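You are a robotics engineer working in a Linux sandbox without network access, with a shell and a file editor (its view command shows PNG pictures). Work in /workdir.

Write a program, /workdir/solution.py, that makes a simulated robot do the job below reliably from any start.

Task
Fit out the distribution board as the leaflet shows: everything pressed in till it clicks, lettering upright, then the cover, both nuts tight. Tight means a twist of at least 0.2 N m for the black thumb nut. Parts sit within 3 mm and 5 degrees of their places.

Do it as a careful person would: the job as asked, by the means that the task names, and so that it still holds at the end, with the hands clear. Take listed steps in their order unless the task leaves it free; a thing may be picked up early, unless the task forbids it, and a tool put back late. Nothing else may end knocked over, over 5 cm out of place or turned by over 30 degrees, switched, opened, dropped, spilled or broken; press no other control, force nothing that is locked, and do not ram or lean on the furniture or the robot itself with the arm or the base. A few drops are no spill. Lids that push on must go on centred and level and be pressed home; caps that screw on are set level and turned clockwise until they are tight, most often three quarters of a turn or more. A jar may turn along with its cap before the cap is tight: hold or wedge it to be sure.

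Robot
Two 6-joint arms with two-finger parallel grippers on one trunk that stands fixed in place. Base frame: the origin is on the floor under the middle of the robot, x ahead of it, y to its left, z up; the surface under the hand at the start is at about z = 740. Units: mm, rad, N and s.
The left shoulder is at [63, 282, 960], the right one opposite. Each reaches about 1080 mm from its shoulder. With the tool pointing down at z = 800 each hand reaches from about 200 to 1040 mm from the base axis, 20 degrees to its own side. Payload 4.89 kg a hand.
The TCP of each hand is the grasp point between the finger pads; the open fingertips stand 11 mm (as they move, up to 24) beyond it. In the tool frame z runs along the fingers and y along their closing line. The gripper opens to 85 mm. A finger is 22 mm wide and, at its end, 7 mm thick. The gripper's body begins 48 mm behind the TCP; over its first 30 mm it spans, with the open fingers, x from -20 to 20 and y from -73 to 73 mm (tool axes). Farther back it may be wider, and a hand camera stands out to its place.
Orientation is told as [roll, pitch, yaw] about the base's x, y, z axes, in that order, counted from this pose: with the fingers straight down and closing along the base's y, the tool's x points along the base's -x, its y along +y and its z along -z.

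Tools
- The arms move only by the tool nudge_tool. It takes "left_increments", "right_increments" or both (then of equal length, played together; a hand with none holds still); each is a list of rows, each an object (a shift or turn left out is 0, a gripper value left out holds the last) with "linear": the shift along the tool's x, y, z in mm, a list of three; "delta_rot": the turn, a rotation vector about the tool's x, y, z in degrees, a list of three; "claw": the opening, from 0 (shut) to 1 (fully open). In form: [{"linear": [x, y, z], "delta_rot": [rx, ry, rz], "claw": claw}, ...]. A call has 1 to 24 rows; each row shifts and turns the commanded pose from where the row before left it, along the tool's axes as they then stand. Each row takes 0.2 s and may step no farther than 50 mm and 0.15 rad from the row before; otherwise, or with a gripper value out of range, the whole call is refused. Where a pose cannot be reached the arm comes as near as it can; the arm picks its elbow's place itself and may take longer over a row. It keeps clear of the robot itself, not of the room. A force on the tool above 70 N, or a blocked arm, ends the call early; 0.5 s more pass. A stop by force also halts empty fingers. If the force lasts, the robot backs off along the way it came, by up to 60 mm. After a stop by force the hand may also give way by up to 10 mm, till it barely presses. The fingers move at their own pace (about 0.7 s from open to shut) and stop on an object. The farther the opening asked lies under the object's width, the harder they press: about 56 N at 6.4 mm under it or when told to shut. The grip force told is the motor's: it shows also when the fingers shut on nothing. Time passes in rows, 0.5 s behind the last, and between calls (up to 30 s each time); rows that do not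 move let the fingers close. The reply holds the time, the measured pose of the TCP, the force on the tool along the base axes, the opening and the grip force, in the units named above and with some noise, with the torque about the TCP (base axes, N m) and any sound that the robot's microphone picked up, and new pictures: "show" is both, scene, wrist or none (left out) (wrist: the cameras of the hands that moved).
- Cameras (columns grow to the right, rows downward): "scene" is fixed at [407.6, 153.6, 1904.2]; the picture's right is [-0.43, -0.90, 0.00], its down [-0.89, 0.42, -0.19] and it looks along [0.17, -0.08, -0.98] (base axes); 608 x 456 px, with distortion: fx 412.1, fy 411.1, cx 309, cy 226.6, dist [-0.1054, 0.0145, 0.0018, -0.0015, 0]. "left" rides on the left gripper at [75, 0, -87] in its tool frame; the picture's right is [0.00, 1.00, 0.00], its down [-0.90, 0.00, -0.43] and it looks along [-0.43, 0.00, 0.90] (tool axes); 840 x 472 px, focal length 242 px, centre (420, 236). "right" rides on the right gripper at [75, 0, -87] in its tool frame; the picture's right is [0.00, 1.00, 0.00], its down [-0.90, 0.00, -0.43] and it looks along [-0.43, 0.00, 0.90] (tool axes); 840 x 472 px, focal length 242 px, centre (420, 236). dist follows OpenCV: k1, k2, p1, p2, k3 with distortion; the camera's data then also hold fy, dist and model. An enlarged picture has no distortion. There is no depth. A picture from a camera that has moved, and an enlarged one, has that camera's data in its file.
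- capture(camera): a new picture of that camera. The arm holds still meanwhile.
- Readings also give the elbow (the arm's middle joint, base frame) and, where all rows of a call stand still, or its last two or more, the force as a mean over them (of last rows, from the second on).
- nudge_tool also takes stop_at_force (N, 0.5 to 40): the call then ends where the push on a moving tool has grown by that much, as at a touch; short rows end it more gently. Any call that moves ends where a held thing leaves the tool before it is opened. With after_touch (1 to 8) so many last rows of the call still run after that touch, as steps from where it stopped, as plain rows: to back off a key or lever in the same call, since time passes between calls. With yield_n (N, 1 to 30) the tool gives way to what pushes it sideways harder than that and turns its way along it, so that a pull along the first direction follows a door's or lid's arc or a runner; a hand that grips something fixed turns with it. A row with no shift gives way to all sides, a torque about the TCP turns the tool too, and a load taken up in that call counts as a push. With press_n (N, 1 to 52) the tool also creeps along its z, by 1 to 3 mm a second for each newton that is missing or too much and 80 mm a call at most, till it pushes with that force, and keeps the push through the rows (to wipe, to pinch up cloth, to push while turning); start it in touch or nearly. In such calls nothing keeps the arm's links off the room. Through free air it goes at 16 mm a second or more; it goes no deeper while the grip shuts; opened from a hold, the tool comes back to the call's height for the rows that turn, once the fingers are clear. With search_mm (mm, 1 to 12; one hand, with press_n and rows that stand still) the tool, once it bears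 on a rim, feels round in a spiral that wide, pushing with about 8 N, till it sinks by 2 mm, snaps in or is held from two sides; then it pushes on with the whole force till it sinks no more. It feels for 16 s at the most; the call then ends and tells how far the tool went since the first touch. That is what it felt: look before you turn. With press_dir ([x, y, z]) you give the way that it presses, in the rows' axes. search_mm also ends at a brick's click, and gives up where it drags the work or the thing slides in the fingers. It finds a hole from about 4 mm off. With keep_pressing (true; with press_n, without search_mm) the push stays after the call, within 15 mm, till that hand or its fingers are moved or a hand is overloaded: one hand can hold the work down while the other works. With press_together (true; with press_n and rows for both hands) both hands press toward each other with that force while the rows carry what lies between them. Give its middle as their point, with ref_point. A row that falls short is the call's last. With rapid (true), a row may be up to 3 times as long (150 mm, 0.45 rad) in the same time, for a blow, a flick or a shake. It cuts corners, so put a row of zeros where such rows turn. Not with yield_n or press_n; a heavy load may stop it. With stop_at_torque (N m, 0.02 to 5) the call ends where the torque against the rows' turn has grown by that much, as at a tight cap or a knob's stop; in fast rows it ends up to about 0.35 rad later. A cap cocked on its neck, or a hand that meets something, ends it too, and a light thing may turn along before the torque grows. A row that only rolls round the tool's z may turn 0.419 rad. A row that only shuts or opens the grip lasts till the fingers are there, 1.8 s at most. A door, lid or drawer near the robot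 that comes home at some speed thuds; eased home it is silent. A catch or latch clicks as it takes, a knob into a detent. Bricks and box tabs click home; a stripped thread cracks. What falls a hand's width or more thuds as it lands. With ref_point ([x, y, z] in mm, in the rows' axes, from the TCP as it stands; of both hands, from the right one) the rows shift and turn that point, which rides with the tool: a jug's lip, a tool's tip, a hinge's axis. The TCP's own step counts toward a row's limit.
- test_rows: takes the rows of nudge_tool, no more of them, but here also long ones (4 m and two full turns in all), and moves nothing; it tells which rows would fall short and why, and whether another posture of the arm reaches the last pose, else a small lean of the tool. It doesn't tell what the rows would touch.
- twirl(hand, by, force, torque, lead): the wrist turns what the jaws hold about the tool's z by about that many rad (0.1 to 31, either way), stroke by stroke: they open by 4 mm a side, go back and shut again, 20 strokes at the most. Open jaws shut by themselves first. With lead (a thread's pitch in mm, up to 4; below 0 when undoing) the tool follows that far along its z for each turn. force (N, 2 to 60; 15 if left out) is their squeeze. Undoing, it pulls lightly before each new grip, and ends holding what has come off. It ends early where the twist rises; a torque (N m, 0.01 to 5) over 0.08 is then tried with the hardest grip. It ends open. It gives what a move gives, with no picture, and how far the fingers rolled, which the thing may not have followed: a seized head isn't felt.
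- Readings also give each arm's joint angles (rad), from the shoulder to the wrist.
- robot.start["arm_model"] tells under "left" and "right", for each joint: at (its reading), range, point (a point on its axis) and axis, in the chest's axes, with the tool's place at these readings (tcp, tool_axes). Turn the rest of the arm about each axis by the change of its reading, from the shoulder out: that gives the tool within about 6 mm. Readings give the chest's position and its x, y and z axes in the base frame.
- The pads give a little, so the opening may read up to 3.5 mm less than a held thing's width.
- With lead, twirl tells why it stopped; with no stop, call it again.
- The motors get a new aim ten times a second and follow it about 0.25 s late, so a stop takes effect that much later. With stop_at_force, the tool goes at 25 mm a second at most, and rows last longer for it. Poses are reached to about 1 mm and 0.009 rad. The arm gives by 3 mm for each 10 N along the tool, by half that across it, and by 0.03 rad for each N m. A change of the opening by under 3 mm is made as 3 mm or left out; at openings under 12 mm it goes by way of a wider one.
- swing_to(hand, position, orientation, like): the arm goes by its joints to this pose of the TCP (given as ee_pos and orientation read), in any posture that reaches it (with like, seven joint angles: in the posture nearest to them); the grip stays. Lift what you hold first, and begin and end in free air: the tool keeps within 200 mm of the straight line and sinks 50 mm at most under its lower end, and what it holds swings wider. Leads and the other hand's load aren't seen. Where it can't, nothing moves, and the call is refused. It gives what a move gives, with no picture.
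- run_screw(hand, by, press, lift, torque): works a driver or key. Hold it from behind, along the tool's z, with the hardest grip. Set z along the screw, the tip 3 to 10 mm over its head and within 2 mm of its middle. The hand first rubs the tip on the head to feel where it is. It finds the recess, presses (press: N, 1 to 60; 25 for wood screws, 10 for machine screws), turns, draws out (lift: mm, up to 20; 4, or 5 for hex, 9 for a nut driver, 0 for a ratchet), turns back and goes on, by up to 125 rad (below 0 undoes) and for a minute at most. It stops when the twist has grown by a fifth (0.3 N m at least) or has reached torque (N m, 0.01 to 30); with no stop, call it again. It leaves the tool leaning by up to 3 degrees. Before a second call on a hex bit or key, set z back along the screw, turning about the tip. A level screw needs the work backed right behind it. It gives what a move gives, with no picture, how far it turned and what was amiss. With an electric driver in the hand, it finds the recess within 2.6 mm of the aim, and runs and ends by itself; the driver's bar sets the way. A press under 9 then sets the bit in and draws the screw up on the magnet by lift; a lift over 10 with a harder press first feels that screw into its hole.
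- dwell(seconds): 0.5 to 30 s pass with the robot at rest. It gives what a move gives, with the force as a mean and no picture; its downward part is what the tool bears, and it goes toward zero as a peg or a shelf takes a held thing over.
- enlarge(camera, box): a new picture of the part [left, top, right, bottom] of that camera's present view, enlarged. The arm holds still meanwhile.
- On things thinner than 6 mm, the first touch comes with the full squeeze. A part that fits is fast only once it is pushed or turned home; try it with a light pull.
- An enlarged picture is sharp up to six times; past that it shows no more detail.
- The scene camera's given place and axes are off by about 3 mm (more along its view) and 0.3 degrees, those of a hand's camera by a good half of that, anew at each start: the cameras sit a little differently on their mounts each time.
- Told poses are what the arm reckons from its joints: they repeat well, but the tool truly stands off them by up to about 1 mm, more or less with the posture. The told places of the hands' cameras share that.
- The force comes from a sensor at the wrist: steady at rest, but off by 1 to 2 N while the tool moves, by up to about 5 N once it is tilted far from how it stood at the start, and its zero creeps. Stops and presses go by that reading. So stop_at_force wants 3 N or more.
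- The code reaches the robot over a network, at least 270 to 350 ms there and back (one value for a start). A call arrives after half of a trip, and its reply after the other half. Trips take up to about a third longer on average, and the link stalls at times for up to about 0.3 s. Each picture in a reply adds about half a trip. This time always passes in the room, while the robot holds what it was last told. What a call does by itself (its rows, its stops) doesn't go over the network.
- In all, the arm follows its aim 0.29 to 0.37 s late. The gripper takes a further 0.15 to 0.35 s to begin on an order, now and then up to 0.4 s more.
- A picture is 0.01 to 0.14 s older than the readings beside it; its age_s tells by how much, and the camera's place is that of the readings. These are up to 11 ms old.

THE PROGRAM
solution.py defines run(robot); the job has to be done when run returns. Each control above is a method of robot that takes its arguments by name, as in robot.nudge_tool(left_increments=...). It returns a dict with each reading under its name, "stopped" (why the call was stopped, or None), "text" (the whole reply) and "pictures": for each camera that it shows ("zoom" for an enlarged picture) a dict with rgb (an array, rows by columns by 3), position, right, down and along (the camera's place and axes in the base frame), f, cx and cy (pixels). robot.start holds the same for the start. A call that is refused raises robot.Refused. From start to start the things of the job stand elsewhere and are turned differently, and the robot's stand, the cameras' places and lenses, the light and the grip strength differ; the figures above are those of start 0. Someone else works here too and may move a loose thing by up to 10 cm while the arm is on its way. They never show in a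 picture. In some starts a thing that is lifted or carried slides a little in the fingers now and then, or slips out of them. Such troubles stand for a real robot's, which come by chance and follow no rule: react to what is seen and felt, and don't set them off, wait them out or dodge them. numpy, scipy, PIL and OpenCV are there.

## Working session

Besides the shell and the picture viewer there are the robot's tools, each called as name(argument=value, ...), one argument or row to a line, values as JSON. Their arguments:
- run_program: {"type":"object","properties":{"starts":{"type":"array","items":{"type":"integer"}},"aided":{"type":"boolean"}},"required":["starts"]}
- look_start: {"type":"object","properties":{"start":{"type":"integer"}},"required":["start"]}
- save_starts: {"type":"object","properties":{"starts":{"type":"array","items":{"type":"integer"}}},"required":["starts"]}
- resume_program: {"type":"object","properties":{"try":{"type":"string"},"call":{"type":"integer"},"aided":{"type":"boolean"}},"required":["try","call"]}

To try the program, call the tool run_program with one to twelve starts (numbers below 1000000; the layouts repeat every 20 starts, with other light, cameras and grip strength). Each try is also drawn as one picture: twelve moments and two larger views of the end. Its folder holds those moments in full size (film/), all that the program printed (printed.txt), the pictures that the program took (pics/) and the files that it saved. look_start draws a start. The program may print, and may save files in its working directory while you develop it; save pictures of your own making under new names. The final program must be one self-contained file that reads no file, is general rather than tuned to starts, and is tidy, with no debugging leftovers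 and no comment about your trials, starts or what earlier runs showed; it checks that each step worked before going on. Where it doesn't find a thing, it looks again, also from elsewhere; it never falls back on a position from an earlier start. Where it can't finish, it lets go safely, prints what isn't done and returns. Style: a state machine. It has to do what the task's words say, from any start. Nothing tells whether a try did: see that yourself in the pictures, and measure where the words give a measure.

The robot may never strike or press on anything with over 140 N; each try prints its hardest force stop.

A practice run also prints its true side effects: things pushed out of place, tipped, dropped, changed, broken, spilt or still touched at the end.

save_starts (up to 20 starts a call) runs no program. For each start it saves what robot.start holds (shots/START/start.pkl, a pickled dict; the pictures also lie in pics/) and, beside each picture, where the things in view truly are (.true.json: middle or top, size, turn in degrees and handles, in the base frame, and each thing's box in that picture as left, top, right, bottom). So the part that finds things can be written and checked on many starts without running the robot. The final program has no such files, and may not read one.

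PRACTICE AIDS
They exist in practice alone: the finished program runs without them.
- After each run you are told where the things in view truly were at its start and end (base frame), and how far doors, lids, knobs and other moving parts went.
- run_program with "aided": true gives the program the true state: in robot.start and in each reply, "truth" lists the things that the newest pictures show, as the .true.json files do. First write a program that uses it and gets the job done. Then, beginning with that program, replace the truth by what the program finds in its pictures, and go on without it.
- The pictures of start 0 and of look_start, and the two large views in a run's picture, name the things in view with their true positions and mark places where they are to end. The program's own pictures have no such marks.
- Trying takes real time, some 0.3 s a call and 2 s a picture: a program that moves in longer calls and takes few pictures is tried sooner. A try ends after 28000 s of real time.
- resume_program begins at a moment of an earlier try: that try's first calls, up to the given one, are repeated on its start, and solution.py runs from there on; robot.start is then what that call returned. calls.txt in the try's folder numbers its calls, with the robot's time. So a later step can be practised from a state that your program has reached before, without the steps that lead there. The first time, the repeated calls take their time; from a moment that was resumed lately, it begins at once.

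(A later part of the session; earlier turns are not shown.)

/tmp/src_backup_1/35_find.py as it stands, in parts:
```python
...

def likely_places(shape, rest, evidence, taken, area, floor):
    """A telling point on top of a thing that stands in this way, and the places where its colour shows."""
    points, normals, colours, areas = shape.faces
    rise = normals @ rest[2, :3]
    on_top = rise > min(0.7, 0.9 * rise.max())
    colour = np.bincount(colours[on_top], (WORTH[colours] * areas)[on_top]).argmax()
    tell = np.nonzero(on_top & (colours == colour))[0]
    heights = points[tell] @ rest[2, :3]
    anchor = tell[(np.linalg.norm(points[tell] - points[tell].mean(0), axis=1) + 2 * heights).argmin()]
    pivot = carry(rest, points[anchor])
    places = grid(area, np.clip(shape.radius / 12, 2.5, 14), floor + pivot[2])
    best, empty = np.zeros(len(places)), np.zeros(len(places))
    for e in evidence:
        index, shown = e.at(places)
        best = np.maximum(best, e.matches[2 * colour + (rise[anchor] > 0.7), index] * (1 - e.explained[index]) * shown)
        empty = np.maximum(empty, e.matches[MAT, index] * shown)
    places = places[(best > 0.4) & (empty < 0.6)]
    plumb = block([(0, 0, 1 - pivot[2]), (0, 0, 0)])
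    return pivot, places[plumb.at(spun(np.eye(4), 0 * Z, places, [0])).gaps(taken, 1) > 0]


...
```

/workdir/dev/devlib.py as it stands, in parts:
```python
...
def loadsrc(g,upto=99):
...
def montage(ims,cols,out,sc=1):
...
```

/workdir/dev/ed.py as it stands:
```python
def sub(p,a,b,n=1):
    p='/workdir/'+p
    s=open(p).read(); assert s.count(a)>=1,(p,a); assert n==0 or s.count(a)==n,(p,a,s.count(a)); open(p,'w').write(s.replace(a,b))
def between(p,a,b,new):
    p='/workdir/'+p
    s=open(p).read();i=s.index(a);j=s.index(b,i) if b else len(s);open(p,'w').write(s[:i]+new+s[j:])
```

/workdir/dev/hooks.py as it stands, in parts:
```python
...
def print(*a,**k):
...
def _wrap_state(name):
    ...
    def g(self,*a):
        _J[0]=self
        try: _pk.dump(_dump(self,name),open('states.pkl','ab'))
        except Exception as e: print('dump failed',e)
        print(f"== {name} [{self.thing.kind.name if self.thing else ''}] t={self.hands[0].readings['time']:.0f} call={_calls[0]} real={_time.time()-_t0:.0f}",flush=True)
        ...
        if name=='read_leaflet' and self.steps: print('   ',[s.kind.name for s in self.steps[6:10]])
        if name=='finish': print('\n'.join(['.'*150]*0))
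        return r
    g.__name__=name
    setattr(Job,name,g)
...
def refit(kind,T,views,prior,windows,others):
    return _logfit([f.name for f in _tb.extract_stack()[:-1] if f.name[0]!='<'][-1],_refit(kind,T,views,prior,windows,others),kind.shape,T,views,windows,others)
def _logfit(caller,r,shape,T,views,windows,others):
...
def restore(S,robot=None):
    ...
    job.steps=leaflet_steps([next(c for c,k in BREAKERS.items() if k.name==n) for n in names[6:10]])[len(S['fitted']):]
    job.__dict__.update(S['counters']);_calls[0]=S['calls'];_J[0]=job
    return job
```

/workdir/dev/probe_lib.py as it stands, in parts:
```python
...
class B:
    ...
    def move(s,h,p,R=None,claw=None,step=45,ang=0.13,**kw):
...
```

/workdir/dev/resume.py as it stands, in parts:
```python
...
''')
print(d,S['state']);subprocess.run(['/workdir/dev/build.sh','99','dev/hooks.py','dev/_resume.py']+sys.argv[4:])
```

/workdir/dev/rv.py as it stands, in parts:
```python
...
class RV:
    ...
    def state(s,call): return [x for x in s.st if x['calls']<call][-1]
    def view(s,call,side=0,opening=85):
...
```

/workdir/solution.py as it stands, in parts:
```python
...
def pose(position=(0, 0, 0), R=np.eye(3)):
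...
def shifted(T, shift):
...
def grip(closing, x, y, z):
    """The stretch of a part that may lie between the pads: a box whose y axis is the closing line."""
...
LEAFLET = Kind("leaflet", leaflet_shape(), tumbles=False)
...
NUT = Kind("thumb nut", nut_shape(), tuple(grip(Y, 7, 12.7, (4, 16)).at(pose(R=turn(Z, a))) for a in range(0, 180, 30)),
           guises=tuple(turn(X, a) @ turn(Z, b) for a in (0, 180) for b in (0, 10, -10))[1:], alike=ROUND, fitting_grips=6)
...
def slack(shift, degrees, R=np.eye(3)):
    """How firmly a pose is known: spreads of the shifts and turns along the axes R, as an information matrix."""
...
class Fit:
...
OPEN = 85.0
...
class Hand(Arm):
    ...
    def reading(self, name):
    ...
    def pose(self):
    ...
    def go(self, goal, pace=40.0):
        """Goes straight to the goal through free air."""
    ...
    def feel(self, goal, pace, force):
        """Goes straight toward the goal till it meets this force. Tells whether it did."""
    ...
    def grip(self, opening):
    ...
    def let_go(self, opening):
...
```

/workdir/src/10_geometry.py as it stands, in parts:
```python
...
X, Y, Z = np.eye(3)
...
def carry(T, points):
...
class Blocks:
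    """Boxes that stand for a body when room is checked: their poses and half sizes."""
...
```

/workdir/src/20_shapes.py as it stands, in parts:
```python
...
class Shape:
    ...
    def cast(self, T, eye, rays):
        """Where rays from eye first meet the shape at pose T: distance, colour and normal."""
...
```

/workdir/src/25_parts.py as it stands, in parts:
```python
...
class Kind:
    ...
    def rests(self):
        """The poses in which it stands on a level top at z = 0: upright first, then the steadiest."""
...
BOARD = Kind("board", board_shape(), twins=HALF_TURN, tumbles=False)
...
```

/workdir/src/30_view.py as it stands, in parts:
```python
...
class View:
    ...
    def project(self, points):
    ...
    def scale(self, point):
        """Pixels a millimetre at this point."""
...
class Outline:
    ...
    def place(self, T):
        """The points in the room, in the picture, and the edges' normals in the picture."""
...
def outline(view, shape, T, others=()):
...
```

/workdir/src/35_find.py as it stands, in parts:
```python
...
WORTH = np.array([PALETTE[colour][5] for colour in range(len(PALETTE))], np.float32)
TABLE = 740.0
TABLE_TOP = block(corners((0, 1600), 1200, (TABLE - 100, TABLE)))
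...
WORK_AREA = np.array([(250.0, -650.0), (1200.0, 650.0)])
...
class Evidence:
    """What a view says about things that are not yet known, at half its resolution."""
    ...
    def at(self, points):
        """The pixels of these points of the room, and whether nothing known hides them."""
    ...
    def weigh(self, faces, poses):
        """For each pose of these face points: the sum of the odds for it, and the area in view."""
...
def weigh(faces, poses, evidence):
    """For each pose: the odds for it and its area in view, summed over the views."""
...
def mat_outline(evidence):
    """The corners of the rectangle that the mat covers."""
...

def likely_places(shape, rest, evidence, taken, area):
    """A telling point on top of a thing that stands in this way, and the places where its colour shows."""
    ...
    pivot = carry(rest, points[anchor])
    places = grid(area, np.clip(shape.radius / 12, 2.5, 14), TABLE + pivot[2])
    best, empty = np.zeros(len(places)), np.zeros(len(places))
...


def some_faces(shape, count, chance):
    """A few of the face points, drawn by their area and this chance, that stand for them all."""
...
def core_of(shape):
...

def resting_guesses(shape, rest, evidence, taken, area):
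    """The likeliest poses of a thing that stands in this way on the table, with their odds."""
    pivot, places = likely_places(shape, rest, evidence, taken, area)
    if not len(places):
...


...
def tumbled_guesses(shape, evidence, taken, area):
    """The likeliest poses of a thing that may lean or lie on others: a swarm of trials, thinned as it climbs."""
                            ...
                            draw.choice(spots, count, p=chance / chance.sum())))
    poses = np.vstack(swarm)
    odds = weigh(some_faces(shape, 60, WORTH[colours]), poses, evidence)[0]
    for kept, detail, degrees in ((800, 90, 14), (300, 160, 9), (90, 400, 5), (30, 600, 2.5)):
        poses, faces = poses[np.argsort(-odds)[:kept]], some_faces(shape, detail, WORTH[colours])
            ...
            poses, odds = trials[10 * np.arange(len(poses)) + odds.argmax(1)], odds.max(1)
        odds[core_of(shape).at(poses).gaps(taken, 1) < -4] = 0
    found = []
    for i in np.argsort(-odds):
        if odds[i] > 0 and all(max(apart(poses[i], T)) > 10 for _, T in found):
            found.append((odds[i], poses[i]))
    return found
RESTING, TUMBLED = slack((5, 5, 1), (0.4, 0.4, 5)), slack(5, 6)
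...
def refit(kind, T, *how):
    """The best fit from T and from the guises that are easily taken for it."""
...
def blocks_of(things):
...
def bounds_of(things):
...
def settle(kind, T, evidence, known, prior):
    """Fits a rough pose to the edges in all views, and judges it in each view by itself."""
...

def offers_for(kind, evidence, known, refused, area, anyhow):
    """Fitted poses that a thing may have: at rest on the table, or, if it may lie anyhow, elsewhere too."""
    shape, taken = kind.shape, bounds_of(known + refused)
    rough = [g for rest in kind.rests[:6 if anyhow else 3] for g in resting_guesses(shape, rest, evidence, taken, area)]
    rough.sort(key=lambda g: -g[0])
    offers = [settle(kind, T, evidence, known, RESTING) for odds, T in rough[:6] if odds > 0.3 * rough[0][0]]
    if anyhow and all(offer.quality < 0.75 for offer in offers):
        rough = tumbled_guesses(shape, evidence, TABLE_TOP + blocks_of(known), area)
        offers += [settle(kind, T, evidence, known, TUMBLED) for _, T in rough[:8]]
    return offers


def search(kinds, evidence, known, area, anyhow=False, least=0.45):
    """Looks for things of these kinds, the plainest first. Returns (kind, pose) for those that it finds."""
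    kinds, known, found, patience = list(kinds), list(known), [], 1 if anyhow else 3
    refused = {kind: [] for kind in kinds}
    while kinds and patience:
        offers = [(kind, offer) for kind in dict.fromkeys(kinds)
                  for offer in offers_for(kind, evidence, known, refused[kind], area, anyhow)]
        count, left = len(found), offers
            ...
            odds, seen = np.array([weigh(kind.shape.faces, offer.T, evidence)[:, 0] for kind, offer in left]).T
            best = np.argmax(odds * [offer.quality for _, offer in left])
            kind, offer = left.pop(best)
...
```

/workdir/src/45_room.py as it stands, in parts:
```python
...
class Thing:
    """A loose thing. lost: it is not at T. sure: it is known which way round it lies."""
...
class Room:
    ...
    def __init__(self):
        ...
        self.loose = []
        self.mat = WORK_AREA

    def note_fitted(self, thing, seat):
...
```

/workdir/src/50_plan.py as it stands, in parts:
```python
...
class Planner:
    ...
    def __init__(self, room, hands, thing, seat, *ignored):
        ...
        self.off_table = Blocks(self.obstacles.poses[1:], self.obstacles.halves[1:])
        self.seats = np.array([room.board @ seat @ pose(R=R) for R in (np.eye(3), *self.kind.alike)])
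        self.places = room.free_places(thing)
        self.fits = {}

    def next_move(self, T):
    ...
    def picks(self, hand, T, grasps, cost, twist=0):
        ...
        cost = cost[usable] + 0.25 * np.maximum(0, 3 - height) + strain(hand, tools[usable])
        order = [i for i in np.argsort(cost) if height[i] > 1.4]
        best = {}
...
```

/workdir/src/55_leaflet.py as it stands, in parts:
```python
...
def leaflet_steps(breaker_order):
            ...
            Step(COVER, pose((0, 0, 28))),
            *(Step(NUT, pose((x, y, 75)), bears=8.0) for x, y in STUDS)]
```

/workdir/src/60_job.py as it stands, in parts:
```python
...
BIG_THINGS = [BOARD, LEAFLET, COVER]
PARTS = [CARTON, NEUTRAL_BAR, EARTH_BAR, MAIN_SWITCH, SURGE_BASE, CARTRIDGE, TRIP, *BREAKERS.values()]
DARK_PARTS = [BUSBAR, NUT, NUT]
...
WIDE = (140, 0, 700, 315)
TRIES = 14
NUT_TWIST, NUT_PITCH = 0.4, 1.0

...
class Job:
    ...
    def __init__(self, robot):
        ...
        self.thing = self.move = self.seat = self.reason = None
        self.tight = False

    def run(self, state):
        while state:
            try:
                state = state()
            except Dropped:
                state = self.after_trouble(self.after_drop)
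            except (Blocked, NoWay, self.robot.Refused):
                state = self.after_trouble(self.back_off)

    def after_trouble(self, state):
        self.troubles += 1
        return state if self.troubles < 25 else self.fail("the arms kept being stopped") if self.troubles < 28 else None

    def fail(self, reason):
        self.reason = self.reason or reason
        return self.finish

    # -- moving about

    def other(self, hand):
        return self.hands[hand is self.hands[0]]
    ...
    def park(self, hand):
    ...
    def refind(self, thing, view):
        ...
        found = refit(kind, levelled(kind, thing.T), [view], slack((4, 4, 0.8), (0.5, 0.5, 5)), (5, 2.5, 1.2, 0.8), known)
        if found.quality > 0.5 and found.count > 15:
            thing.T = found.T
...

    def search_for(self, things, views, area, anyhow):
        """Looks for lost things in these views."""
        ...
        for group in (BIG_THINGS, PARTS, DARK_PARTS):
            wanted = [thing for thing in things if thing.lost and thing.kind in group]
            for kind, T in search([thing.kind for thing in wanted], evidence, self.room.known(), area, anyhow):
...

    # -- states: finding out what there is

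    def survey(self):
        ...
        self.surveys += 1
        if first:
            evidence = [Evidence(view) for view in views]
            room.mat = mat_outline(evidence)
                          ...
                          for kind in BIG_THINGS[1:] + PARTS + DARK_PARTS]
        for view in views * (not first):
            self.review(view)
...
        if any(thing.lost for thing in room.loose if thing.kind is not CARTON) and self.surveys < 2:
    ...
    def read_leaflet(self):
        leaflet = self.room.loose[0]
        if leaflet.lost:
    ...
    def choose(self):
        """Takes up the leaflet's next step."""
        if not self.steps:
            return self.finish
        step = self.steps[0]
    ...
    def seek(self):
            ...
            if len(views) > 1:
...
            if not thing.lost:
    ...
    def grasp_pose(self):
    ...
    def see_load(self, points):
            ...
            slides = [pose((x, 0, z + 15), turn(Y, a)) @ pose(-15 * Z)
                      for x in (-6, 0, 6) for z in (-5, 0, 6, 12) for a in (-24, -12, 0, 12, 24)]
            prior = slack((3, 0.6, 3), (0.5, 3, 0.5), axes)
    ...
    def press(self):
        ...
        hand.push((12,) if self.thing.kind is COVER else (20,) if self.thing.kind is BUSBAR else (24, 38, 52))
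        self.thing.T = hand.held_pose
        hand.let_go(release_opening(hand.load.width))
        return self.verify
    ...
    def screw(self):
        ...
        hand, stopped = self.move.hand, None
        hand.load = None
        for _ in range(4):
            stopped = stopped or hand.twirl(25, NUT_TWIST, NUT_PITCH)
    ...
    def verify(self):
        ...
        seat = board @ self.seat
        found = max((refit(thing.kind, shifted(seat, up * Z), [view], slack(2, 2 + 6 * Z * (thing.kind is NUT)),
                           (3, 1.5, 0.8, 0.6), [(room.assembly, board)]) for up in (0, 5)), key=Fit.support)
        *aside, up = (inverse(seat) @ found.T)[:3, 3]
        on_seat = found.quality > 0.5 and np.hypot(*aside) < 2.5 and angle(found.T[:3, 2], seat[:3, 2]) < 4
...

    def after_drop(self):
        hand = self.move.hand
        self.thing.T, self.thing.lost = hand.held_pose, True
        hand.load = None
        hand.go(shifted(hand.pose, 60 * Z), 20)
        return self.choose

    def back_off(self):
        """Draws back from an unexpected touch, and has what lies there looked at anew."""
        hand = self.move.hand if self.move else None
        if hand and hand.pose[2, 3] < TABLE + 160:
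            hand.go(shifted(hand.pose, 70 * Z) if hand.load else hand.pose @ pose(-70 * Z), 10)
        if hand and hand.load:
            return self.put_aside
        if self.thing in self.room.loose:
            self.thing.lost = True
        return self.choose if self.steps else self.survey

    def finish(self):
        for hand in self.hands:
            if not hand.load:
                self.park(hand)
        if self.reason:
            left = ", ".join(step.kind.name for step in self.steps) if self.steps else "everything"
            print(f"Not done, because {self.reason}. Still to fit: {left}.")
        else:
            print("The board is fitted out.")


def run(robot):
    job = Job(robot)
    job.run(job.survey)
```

```bash
cd /workdir/dev; python3 - <<'E'
from ed import *
sub('src/35_find.py','''        odds[core_of(shape).at(poses).gaps(taken, 1) < -4] = 0
''','''        odds *= plausible(poses)
''')
sub('src/35_find.py','''    poses = np.vstack(swarm)
    odds = weigh(some_faces(shape, 60, WORTH[colours]), poses, evidence)[0]
''','''
    def plausible(poses):
        gaps = core_of(shape).at(poses).gaps(taken, 60)
        return (gaps > -4) & (gaps < 8 + 0.25 * shape.radius)

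    poses = np.vstack(swarm)
    odds = weigh(some_faces(shape, 60, WORTH[colours]), poses, evidence)[0]
    best = np.argsort(-odds)[:5000]
    poses, odds = poses[best], odds[best] * plausible(poses[best])
''')
E
cat > t.py <<'E'
from rv import *
loadsrc(globals(),99)
for run,c0,c1 in[('011_start5',778,788)]:
    r=RV(run);S=r.state(c0+1);K={k.name:k for k in BIG_THINGS+PARTS+DARK_PARTS}
    known=[(BOARD.shape,S['board'])]+[(K[n].shape,S['board']@s) for n,s in S['fitted']]+[(K[n].shape,T) for n,T,lost,_ in S['loose'] if not lost]
    n,T0,_,_=[l for l in S['loose'] if l[2]][0];kind=K[n];c=carry(T0,kind.shape.centre)
    ev=[Evidence(r.view(c),known) for c in r.calls if c0<c<=c1];area=c[:2]+[[-180],[180]]
    t=time.time();g=tumbled_guesses(kind.shape,ev,TABLE_TOP+blocks_of(known),area);t1=time.time()-t
    fs=[]
    for o,T in g[:30]:
        f=settle(kind,T,ev,known,TUMBLED);od,seen=weigh(kind.shape.faces,f.T,ev)[:,0];fs.append(f)
        print(f'   {o:.0f} {carry(T,kind.shape.centre).round()} {T[:3,2]} -> {carry(f.T,kind.shape.centre).round()} {f.T[:3,2]} q {f.quality:.2f} n {f.count} odds {od:.0f} {od/seen:.2f}')
    print(time.time()-t);T=max(fs,key=lambda f:f.quality).T;ims=[]
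    for e in ev:
        v=e.view;P=carry(T,8*Z);c=v.project(P);h=25*v.scale(P);k=210/h;M=np.array([[k,0,210-k*c[0]],[0,k,210-k*c[1]]])
        im=cv2.warpAffine(v.rgb[:,:,::-1],M,(420,420),flags=cv2.INTER_CUBIC);im=(255*(im/255.)**0.6).astype(np.uint8)
        l=outline(v,kind.shape,T)
        for p in l.place(T)[1]: cv2.circle(im,tuple(((p-c)*k+210).round().astype(int).tolist()),1,(0,0,255),-1)
        ims.append(im)
    montage(ims,4,'/workdir/pics/a.jpg')
E
export OMP_NUM_THREADS=1 OPENBLAS_NUM_THREADS=1; python3 t.py
```

```text
   7448 [623.  63. 823.] [ 0.21 -0.27 -0.94] -> [623.  62. 830.] [ 0.14 -0.33 -0.93] q 0.41 n 867 odds 6390 0.87
   7429 [623.  62. 824.] [ 0.25 -0.29 -0.93] -> [624.  61. 826.] [-0.23  0.22  0.95] q 0.41 n 767 odds 5748 0.91
   7410 [624.  62. 823.] [ 0.18 -0.26 -0.95] -> [623.  61. 826.] [-0.11  0.23  0.97] q 0.40 n 796 odds 5726 0.91
   7400 [624.  62. 822.] [ 0.27 -0.2  -0.94] -> [624.  61. 826.] [-0.25  0.19  0.95] q 0.41 n 786 odds 5579 0.89
   7358 [624.  62. 822.] [ 0.29 -0.37 -0.88] -> [624.  63. 829.] [ 0.27 -0.42 -0.87] q 0.40 n 904 odds 6718 0.92
   7347 [623.  63. 826.] [ 0.28 -0.3  -0.91] -> [624.  61. 826.] [-0.24  0.28  0.93] q 0.42 n 714 odds 5583 0.88
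   7272 [623.  64. 823.] [ 0.29 -0.27 -0.92] -> [624.  61. 827.] [-0.23  0.29  0.93] q 0.44 n 713 odds 5570 0.88
   7228 [623.  63. 824.] [ 0.39 -0.43 -0.82] -> [624.  61. 827.] [-0.45  0.31  0.84] q 0.42 n 904 odds 5735 0.88
   7221 [622.  63. 823.] [ 0.31 -0.41 -0.86] -> [624.  61. 827.] [-0.19  0.48  0.86] q 0.39 n 800 odds 5341 0.84
   7217 [623.  63. 823.] [ 0.42 -0.3  -0.86] -> [624.  61. 826.] [-0.48  0.25  0.84] q 0.44 n 905 odds 5720 0.87
   7200 [624.  62. 823.] [ 0.15 -0.2  -0.97] -> [623.  61. 826.] [-0.04  0.09  1.  ] q 0.46 n 798 odds 5461 0.87
   7188 [623.  63. 824.] [ 0.2  -0.26 -0.94] -> [624.  61. 826.] [-0.18  0.22  0.96] q 0.42 n 777 odds 5633 0.90
   7183 [623.  64. 825.] [ 0.16 -0.38 -0.91] -> [624.  61. 825.] [-0.19  0.25  0.95] q 0.42 n 733 odds 5506 0.88
   7179 [624.  63. 822.] [ 0.04 -0.32 -0.94] -> [623.  61. 825.] [0.16 0.24 0.96] q 0.43 n 800 odds 5104 0.82
   7170 [623.  63. 825.] [ 0.23 -0.26 -0.94] -> [623.  62. 830.] [ 0.14 -0.33 -0.93] q 0.41 n 865 odds 6457 0.87
   7160 [622.  64. 822.] [ 0.25 -0.31 -0.92] -> [623.  63. 830.] [ 0.22 -0.48 -0.85] q 0.40 n 903 odds 6436 0.88
   7158 [623.  63. 825.] [ 0.12 -0.36 -0.92] -> [624.  61. 825.] [-0.07  0.24  0.97] q 0.44 n 811 odds 5310 0.85
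   7117 [623.  63. 826.] [ 0.65 -0.28 -0.7 ] -> [625.  61. 827.] [-0.81  0.19  0.55] q 0.46 n 915 odds 4526 0.70
   7104 [622.  63. 826.] [ 0.26 -0.27 -0.93] -> [623.  62. 830.] [ 0.18 -0.33 -0.93] q 0.42 n 862 odds 6386 0.87
   7097 [624.  60. 825.] [ 0.06  0.14 -0.99] -> [623.  62. 825.] [0.06 0.01 1.  ] q 0.47 n 844 odds 5788 0.93
   6905 [622.  64. 825.] [ 0.34 -0.53 -0.77] -> [623.  61. 828.] [-0.24  0.53  0.82] q 0.43 n 787 odds 5563 0.86
23.24316692352295
```

View /workdir/pics/a.jpg

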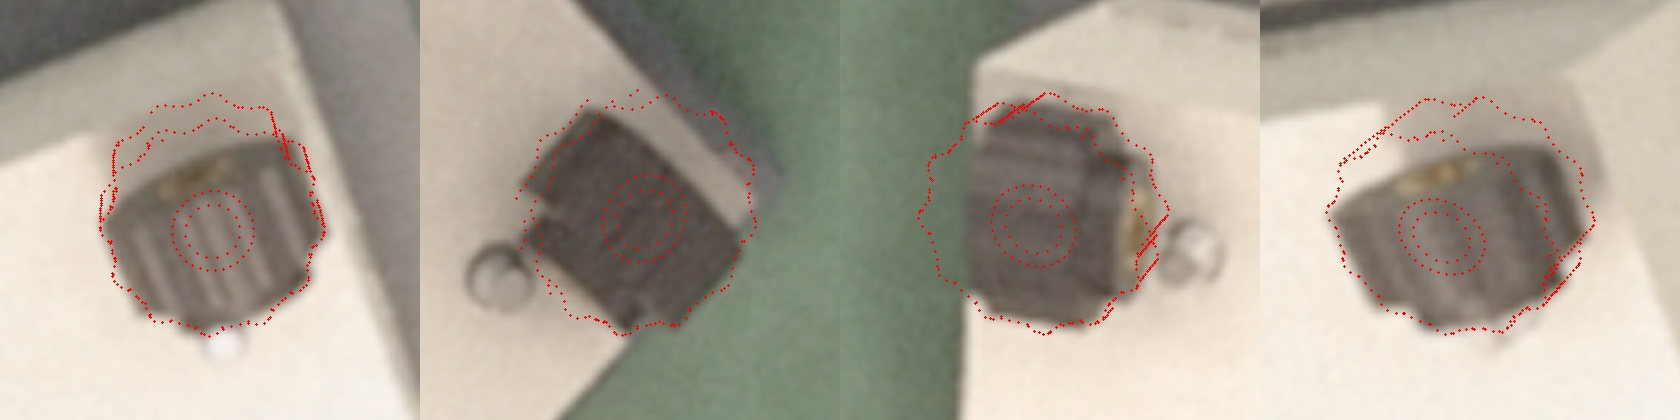

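```bash
cd /workdir/dev; python3 - <<'E'
from ed import *
p='src/35_find.py'
sub(p,'def likely_places(shape, rest, evidence, taken, area)','def likely_places(shape, rest, evidence, taken, area, floor)')
sub(p,'TABLE + pivot[2])','floor + pivot[2])')
sub(p,'''def resting_guesses(shape, rest, evidence, taken, area):
    """The likeliest poses of a thing that stands in this way on the table, with their odds."""
    pivot, places = likely_places(shape, rest, evidence, taken, area)''','''def resting_guesses(shape, rest, evidence, taken, area, floor):
    """The likeliest poses of a thing that stands in this way within the area, with their odds."""
    pivot, places = likely_places(shape, rest, evidence, taken, area, floor)''')
between(p,'def offers_for','def search','''def offers_for(kind, evidence, known, refused, area, anyhow):
    """Fitted poses that a thing may have: at rest on the table, or, if it may lie anyhow, elsewhere too."""
    def resting(taken, area, floor):
        rough = [guess for rest in kind.rests[:6 if anyhow else 3]
                 for guess in resting_guesses(kind.shape, rest, evidence, taken, area, floor)]
        rough.sort(key=lambda guess: -guess[0])
        return [settle(kind, T, evidence, known, RESTING) for odds, T in rough[:6] if odds > 0.3 * rough[0][0]]

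    offers = resting(bounds_of(known + refused), area, TABLE)
    if anyhow and all(offer.quality < 0.75 for offer in offers):
        tumbled = tumbled_guesses(kind.shape, evidence, TABLE_TOP + blocks_of(known), area)[:8]
        offers += [settle(kind, T, evidence, known, TUMBLED) for T in tumbled]
        for centre in (carry(T, kind.shape.centre) for T in tumbled[:1]):
            floor = centre[2] - min(shape.cast(T, centre, -Z[None])[0][0] for shape, T in known)
            offers += resting(Blocks(), centre[:2] + [[-40], [40]], floor) if floor > TABLE else []
    return offers


''')
sub(p,'''for _, T in found):
            found.append((odds[i], poses[i]))''','''for T in found):
            found.append(poses[i])''')
sub(p,'odds * [offer.quality for _, offer in left]','odds * [offer.quality ** 2 for _, offer in left]')
E
cat > t.py <<'E'
from rv import *
loadsrc(globals(),99)
for run,c0,c1 in[('011_start5',778,788),('011_start12',362,368),('011_start9',638,642)]:
    r=RV(run);S=r.state(c0+1);K={k.name:k for k in BIG_THINGS+PARTS+DARK_PARTS}
    known=[(BOARD.shape,S['board'])]+[(K[n].shape,S['board']@s) for n,s in S['fitted']]+[(K[n].shape,T) for n,T,lost,_ in S['loose'] if not lost]
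    n,T0,_,_=[l for l in S['loose'] if l[2]][0];kind=K[n];c=carry(T0,kind.shape.centre)
    ev=[Evidence(r.view(c),known) for c in r.calls if c0<c<=c1];area=c[:2]+[[-180],[180]]
    t=time.time();fs=offers_for(kind,ev,known,[],area,True)
    for f in fs:
        od,seen=weigh(kind.shape.faces,f.T,ev)[:,0]
        print(f'   {carry(f.T,kind.shape.centre).round()} {f.T[:3,2]} q {f.quality:.2f} n {f.count} odds {od:.0f} {od/seen:.2f}')
    print(time.time()-t)
E
export OMP_NUM_THREADS=1 OPENBLAS_NUM_THREADS=1; python3 t.py
```

```text
   [623.  62. 830.] [ 0.14 -0.33 -0.93] q 0.41 n 867 odds 6390 0.87
   [624.  61. 826.] [-0.23  0.22  0.95] q 0.41 n 767 odds 5748 0.91
   [623.  61. 826.] [-0.11  0.23  0.97] q 0.40 n 796 odds 5726 0.91
   [624.  61. 826.] [-0.25  0.19  0.95] q 0.41 n 786 odds 5579 0.89
   [624.  63. 829.] [ 0.27 -0.42 -0.87] q 0.40 n 904 odds 6718 0.92
   [624.  61. 826.] [-0.24  0.28  0.93] q 0.42 n 714 odds 5583 0.88
   [624.  61. 827.] [-0.23  0.29  0.93] q 0.44 n 713 odds 5570 0.88
   [624.  61. 827.] [-0.45  0.31  0.84] q 0.42 n 904 odds 5735 0.88
   [623.  62. 825.] [0. 0. 1.] q 0.50 n 786 odds 5622 0.90
   [626.  62. 828.] [-1.   -0.03  0.  ] q 0.76 n 761 odds 6547 1.16
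   [626.  62. 828.] [-1.   -0.03  0.  ] q 0.76 n 761 odds 6547 1.16
   [626.  62. 828.] [-1.   -0.03  0.  ] q 0.76 n 755 odds 6590 1.16
   [626.  62. 828.] [-1.   -0.03  0.  ] q 0.76 n 755 odds 6590 1.16
   [623.  62. 825.] [0. 0. 1.] q 0.49 n 787 odds 5440 0.87
12.726413011550903
   [786. 376. 758.] [-0.06  1.   -0.  ] q 0.96 n 359 odds 13969 0.91
   [786. 376. 758.] [-0.06  1.   -0.  ] q 0.96 n 358 odds 13911 0.90
   [784. 361. 774.] [-0.22 -0.02 -0.97] q 0.34 n 280 odds 6887 0.60
   [789. 376. 776.] [-0.63  0.41 -0.66] q 0.20 n 371 odds 3311 0.25
0.30860233306884766
   [ 755. -255.  749.] [-0.  0. -1.] q 0.87 n 549 odds 3075 1.13
   [ 755. -255.  749.] [-0.  0. -1.] q 0.87 n 544 odds 3068 1.13
   [ 753. -254.  752.] [-0.62  0.79  0.  ] q 0.54 n 475 odds 1085 0.46
   [ 753. -252.  751.] [-0.04 -1.   -0.  ] q 0.52 n 473 odds 1183 0.53
   [ 754. -254.  751.] [-0.99  0.13 -0.  ] q 0.56 n 437 odds 1248 0.55
   [ 752. -257.  751.] [0.58 0.82 0.  ] q 0.61 n 264 odds 1276 0.67
1.47337007522583
```

```bash
cd /workdir; cat runs/011_*/log.txt runs/010_*/printed.txt | grep "fit refind" | awk '$4!="r15"{print $4, int($6*20)/20}' | sort | uniq -c | awk '{a[$2]=a[$2]" "$3":"$1} END{for(k in a) print k,a[k]}'; echo; cat runs/011_*/log.txt runs/010_*/printed.txt | grep "fit verify" | awk '$4!="r15"{print $4, int($6*20)/20}' | sort | uniq -c | awk '{a[$2]=a[$2]" "$3":"$1} END{for(k in a) print k,a[k]}';echo;  cat runs/011_*/log.txt runs/010_*/printed.txt | grep "fit see_seat" | awk '{print int($6*20)/20}' | sort | uniq -c | tr '\n' ' '; cat runs/011_*/log.txt runs/010_*/printed.txt | grep "fit review" | cut -c1-60 | head -20; grep -h "fit refind" runs/011_*/log.txt | awk '$4!="r15" && $6<0.72' | cut -c1-120
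```

```text
r55  0.7:1 0.75:1 0.8:3 0.85:6 0.9:15 0.95:26
r47  0.05:1 0.75:1 0.9:10 0.95:43 1:5
r38  0.35:1 0.6:1 0.7:2 0.8:6 0.85:25 0.9:26 0.95:6 1:1
r57  0.25:1 0.75:2 0.8:1 0.9:15 0.95:42 1:1
r151  0.9:1 0.95:12
r33  0.65:1 0.7:3 0.75:1 0.85:6 0.9:7 0.95:21 1:9

r55  0.85:3 0.9:35 0.95:14
r177  0.75:30 0.8:74 0.85:45 0.9:15
r47  0.8:1 0.9:6 0.95:24 1:3
r38  0.8:2 0.85:1 0.9:17 0.95:6
r178  0.7:1 0.75:5 0.8:13 0.85:6 0.9:1
r57  0.85:1 0.9:11 0.95:14
r151  0.95:4 1:9
r33  0.9:9 0.95:4

      2 0.65      14 0.7      69 0.75     167 0.8      89 0.85      49 0.9    fit refind pic267 r33 q 0.71 n 188 moved [ 0.28 -0.33 -0.64] rot [-0.02  0.01 -0.1 ]
   fit refind pic67 r38 q 0.37 n 263 moved [-1.29  0.07 -2.2 ] rot [-0.03  4.06 -0.08]
   fit refind pic255 r33 q 0.71 n 129 moved [-0.16  0.66 -0.52] rot [ 0.56 -0.09 -0.04]
   fit refind pic99 r38 q 0.63 n 262 moved [-0.63  0.47 -1.03] rot [-0.02  1.97  0.  ]
   fit refind pic346 r57 q 0.28 n 346 moved [ 0.36 -1.5   0.89] rot [ 3.05  0.06 -0.02]
   fit refind pic50 r38 q 0.70 n 293 moved [ 0.96 -0.45  0.2 ] rot [-0.57 -0.02 -0.27]
   fit refind pic458 r55 q 0.71 n 257 moved [-0.93 -0.33  0.97] rot [-0.16  0.47 -0.24]
```

```bash
cd /workdir/dev; python3 - <<'E'
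from ed import *
p='src/35_find.py'
sub(p,'patience = list(kinds), list(known), [], 1 if anyhow else 3','patience = list(kinds), list(known), [], 3')
sub(p,'if anyhow and all(offer.quality < 0.75 for offer in offers):','if anyhow and kind.grips and not refused and all(offer.quality < 0.75 for offer in offers):')
p='src/60_job.py'
between(p,'    def run(self, state):','    # -- moving about','''    def run(self, state):
        while state and self.troubles < TROUBLES + 3:
            try:
                state = state()
            except (Dropped, Blocked, NoWay, self.robot.Refused) as trouble:
                self.troubles += 1
                state = self.after_drop if isinstance(trouble, Dropped) else self.back_off
                if self.troubles >= TROUBLES or self.reason:
                    state = self.fail("the arms kept being stopped")
        if self.steps == []:
            print("The board is fitted out.")
        else:
            left = ", ".join(step.kind.name for step in self.steps) if self.steps else "everything"
            print(f"Not done, because {self.reason}. Still to fit: {left}.")

    def fail(self, reason):
        self.reason = self.reason or reason
        return self.finish

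''')
sub(p,'TRIES = 14\n','TRIES, TROUBLES = 14, 25\n')
sub(p,'self.tight = False\n','self.tight = self.let_go_in_seat = False\n')
sub(p,'def search_for(self, things, views, area, anyhow):','def search_for(self, views, area, anyhow, least):')
sub(p,'for thing in things if thing.lost and thing.kind in group]','for thing in self.room.loose if thing.lost and thing.kind in group]')
sub(p,'area, anyhow):\n                thing','area, anyhow, least):\n                thing')
sub(p,'self.search_for(self.room.loose, views, area, True)','self.search_for(views, area, True, 0.96 - 0.12 * len(views))')
sub(p,'self.search_for(room.loose, views, room.mat, not first)','self.search_for(views, room.mat, not first, 0.45 if first else 0.55)')
between(p,'''        if first:
            evidence = [Evidence(view)''','        for view in views * (not first)','''        if first and not self.find_board(views):
            return self.survey if self.surveys < 3 else self.fail("the board was not found")
''')
sub(p,'''    # -- states: finding out what there is
''','''    def find_board(self, views):
        """Finds the mat and the big things on it. Tells whether the board is among them."""
        room, evidence = self.room, [Evidence(view) for view in views]
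        room.mat = mat_outline(evidence)
        found = dict(search(BIG_THINGS, evidence, [], room.mat))
        room.board = found.get(BOARD)
        room.loose = [Thing(kind, found.get(kind), kind not in found) for kind in BIG_THINGS + PARTS + DARK_PARTS
                      if kind is not BOARD]
        return BOARD in found

    # -- states: finding out what there is
''')
sub(p,'leaflet = self.room.loose[0]','leaflet = next(thing for thing in self.room.loose if thing.kind is LEAFLET)')
sub(p,'found.quality > 0.5 and found.count > 15','found.quality > 0.55 and found.count > 15')
sub(p,'for z in (-5, 0, 6, 12) for','for z in (-5, 0, 6, 12, 18) for')
sub(p,'''        self.thing.T = hand.held_pose
        hand.let_go(release''','''        self.thing.T, self.let_go_in_seat = hand.held_pose, True
        hand.let_go(release''')
sub(p,'''        hand.load = None
        for _ in range(4):''','''        hand.load, self.tight, self.let_go_in_seat = None, False, True
        for _ in range(4):''')
sub(p,'''        """Takes up the leaflet's next step."""
''','''        """Takes up the leaflet's next step."""
        self.let_go_in_seat = False
''')
between(p,'        found = max((refit(thing.kind, shifted','        *aside, up =','''        prior = slack((0.1, 0.1, 3), (1, 1, 8)) if thing.kind is NUT else slack(2, 2)
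        found = max((refit(thing.kind, shifted(seat, up * Z), [view], prior, (3, 1.5, 0.8, 0.6), [(room.assembly, board)])
                     for up in (0, 5)), key=Fit.support)
''')
between(p,'    def after_drop(self):','def run(robot)','''    def after_drop(self):
        """Sets down what the fingers have caught again, or has the part looked for."""
        hand = self.move.hand
        self.thing.T = hand.held_pose
        load, hand.load = hand.load, None
        hand.grip(0)
        if hand.opening > 3:
            hand.load = replace(load, width=hand.opening)
            return self.put_aside
        self.thing.lost = True
        hand.go(shifted(hand.pose, 60 * Z), 20)
        return self.choose

    def back_off(self):
        """Draws back from an unexpected touch, and has what lies there looked at anew."""
        for hand in self.hands:
            if not hand.load and 3 < hand.opening < OPEN - 8 and hand.reading("grasp_force") > 10:
                hand.grip(hand.opening + 7)
            if hand.pose[2, 3] < TABLE + 160:
                hand.go(shifted(hand.pose, 70 * Z) if hand.load else hand.pose @ pose(-70 * Z), 10)
        if any(hand.load for hand in self.hands):
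            return self.put_aside
        if self.let_go_in_seat:
            return self.verify
        if self.thing in self.room.loose and self.thing.T is not None:
            self.thing.lost = True
            if self.move:
                self.room.failed_grasps.append(self.grasp_pose())
        return self.choose if self.steps is not None else self.survey

    def finish(self):
        """Lowers a part that is still held till it stands, lets go, and takes the hands away."""
        for hand in self.hands:
            if hand.load:
                hand.feel(shifted(hand.pose, (TABLE - hand.pose[2, 3]) * Z), 5, 5)
                hand.let_go(min(hand.opening + 12, OPEN))
                hand.go(hand.pose @ pose(-60 * Z), 10)
        for hand in self.hands:
            self.park(hand)


''')
sub('src/45_room.py','        self.mat = WORK_AREA\n','        self.failed_grasps = []\n        self.mat = WORK_AREA\n')
p='src/50_plan.py'
sub(p,'        self.fits = {}\n','        self.failed, self.fits = room.failed_grasps, {}\n')
sub(p,'''        order = [i for i in np.argsort(cost) if height''','''        for failed in self.failed:
            close = np.linalg.norm(tools[usable, :3, 3] - failed[:3, 3], axis=1) < 15
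            cost += 4 * close * ((tools[usable, :3, :3] * failed[:3, :3]).sum((1, 2)) > 2.9)
        order = [i for i in np.argsort(cost) if height''')
sub(p,'self.kind.alike)])','self.kind.alike)])')
sub('src/55_leaflet.py','bears=8.0','bears=8.3')
sub('dev/hooks.py',"job.__dict__.update(S['counters'])","job.tight=job.let_go_in_seat=False;job.__dict__.update(S['counters'])")
sub('dev/hooks.py',"""    return _logfit([f.name for f in _tb.extract_stack()[:-1] if f.name[0]!='<'][-1],_refit""","""    return _logfit([f.name for f in _tb.extract_stack()[:-1] if f.name[0]!='<'][-1],_refit""")
sub('dev/hooks.py',"        if name=='finish': print('\\n'.join(['.'*150]*0))\n","        if name=='finish': print('   peak MB',__import__('resource').getrusage(0).ru_maxrss//1024)\n")
E
cd ..; dev/build.sh 99 dev/hooks.py; python3 -m pyflakes solution.py 2>&1 | head
```

```text
2242 solution.py
python3.13: No module named pyflakes
```

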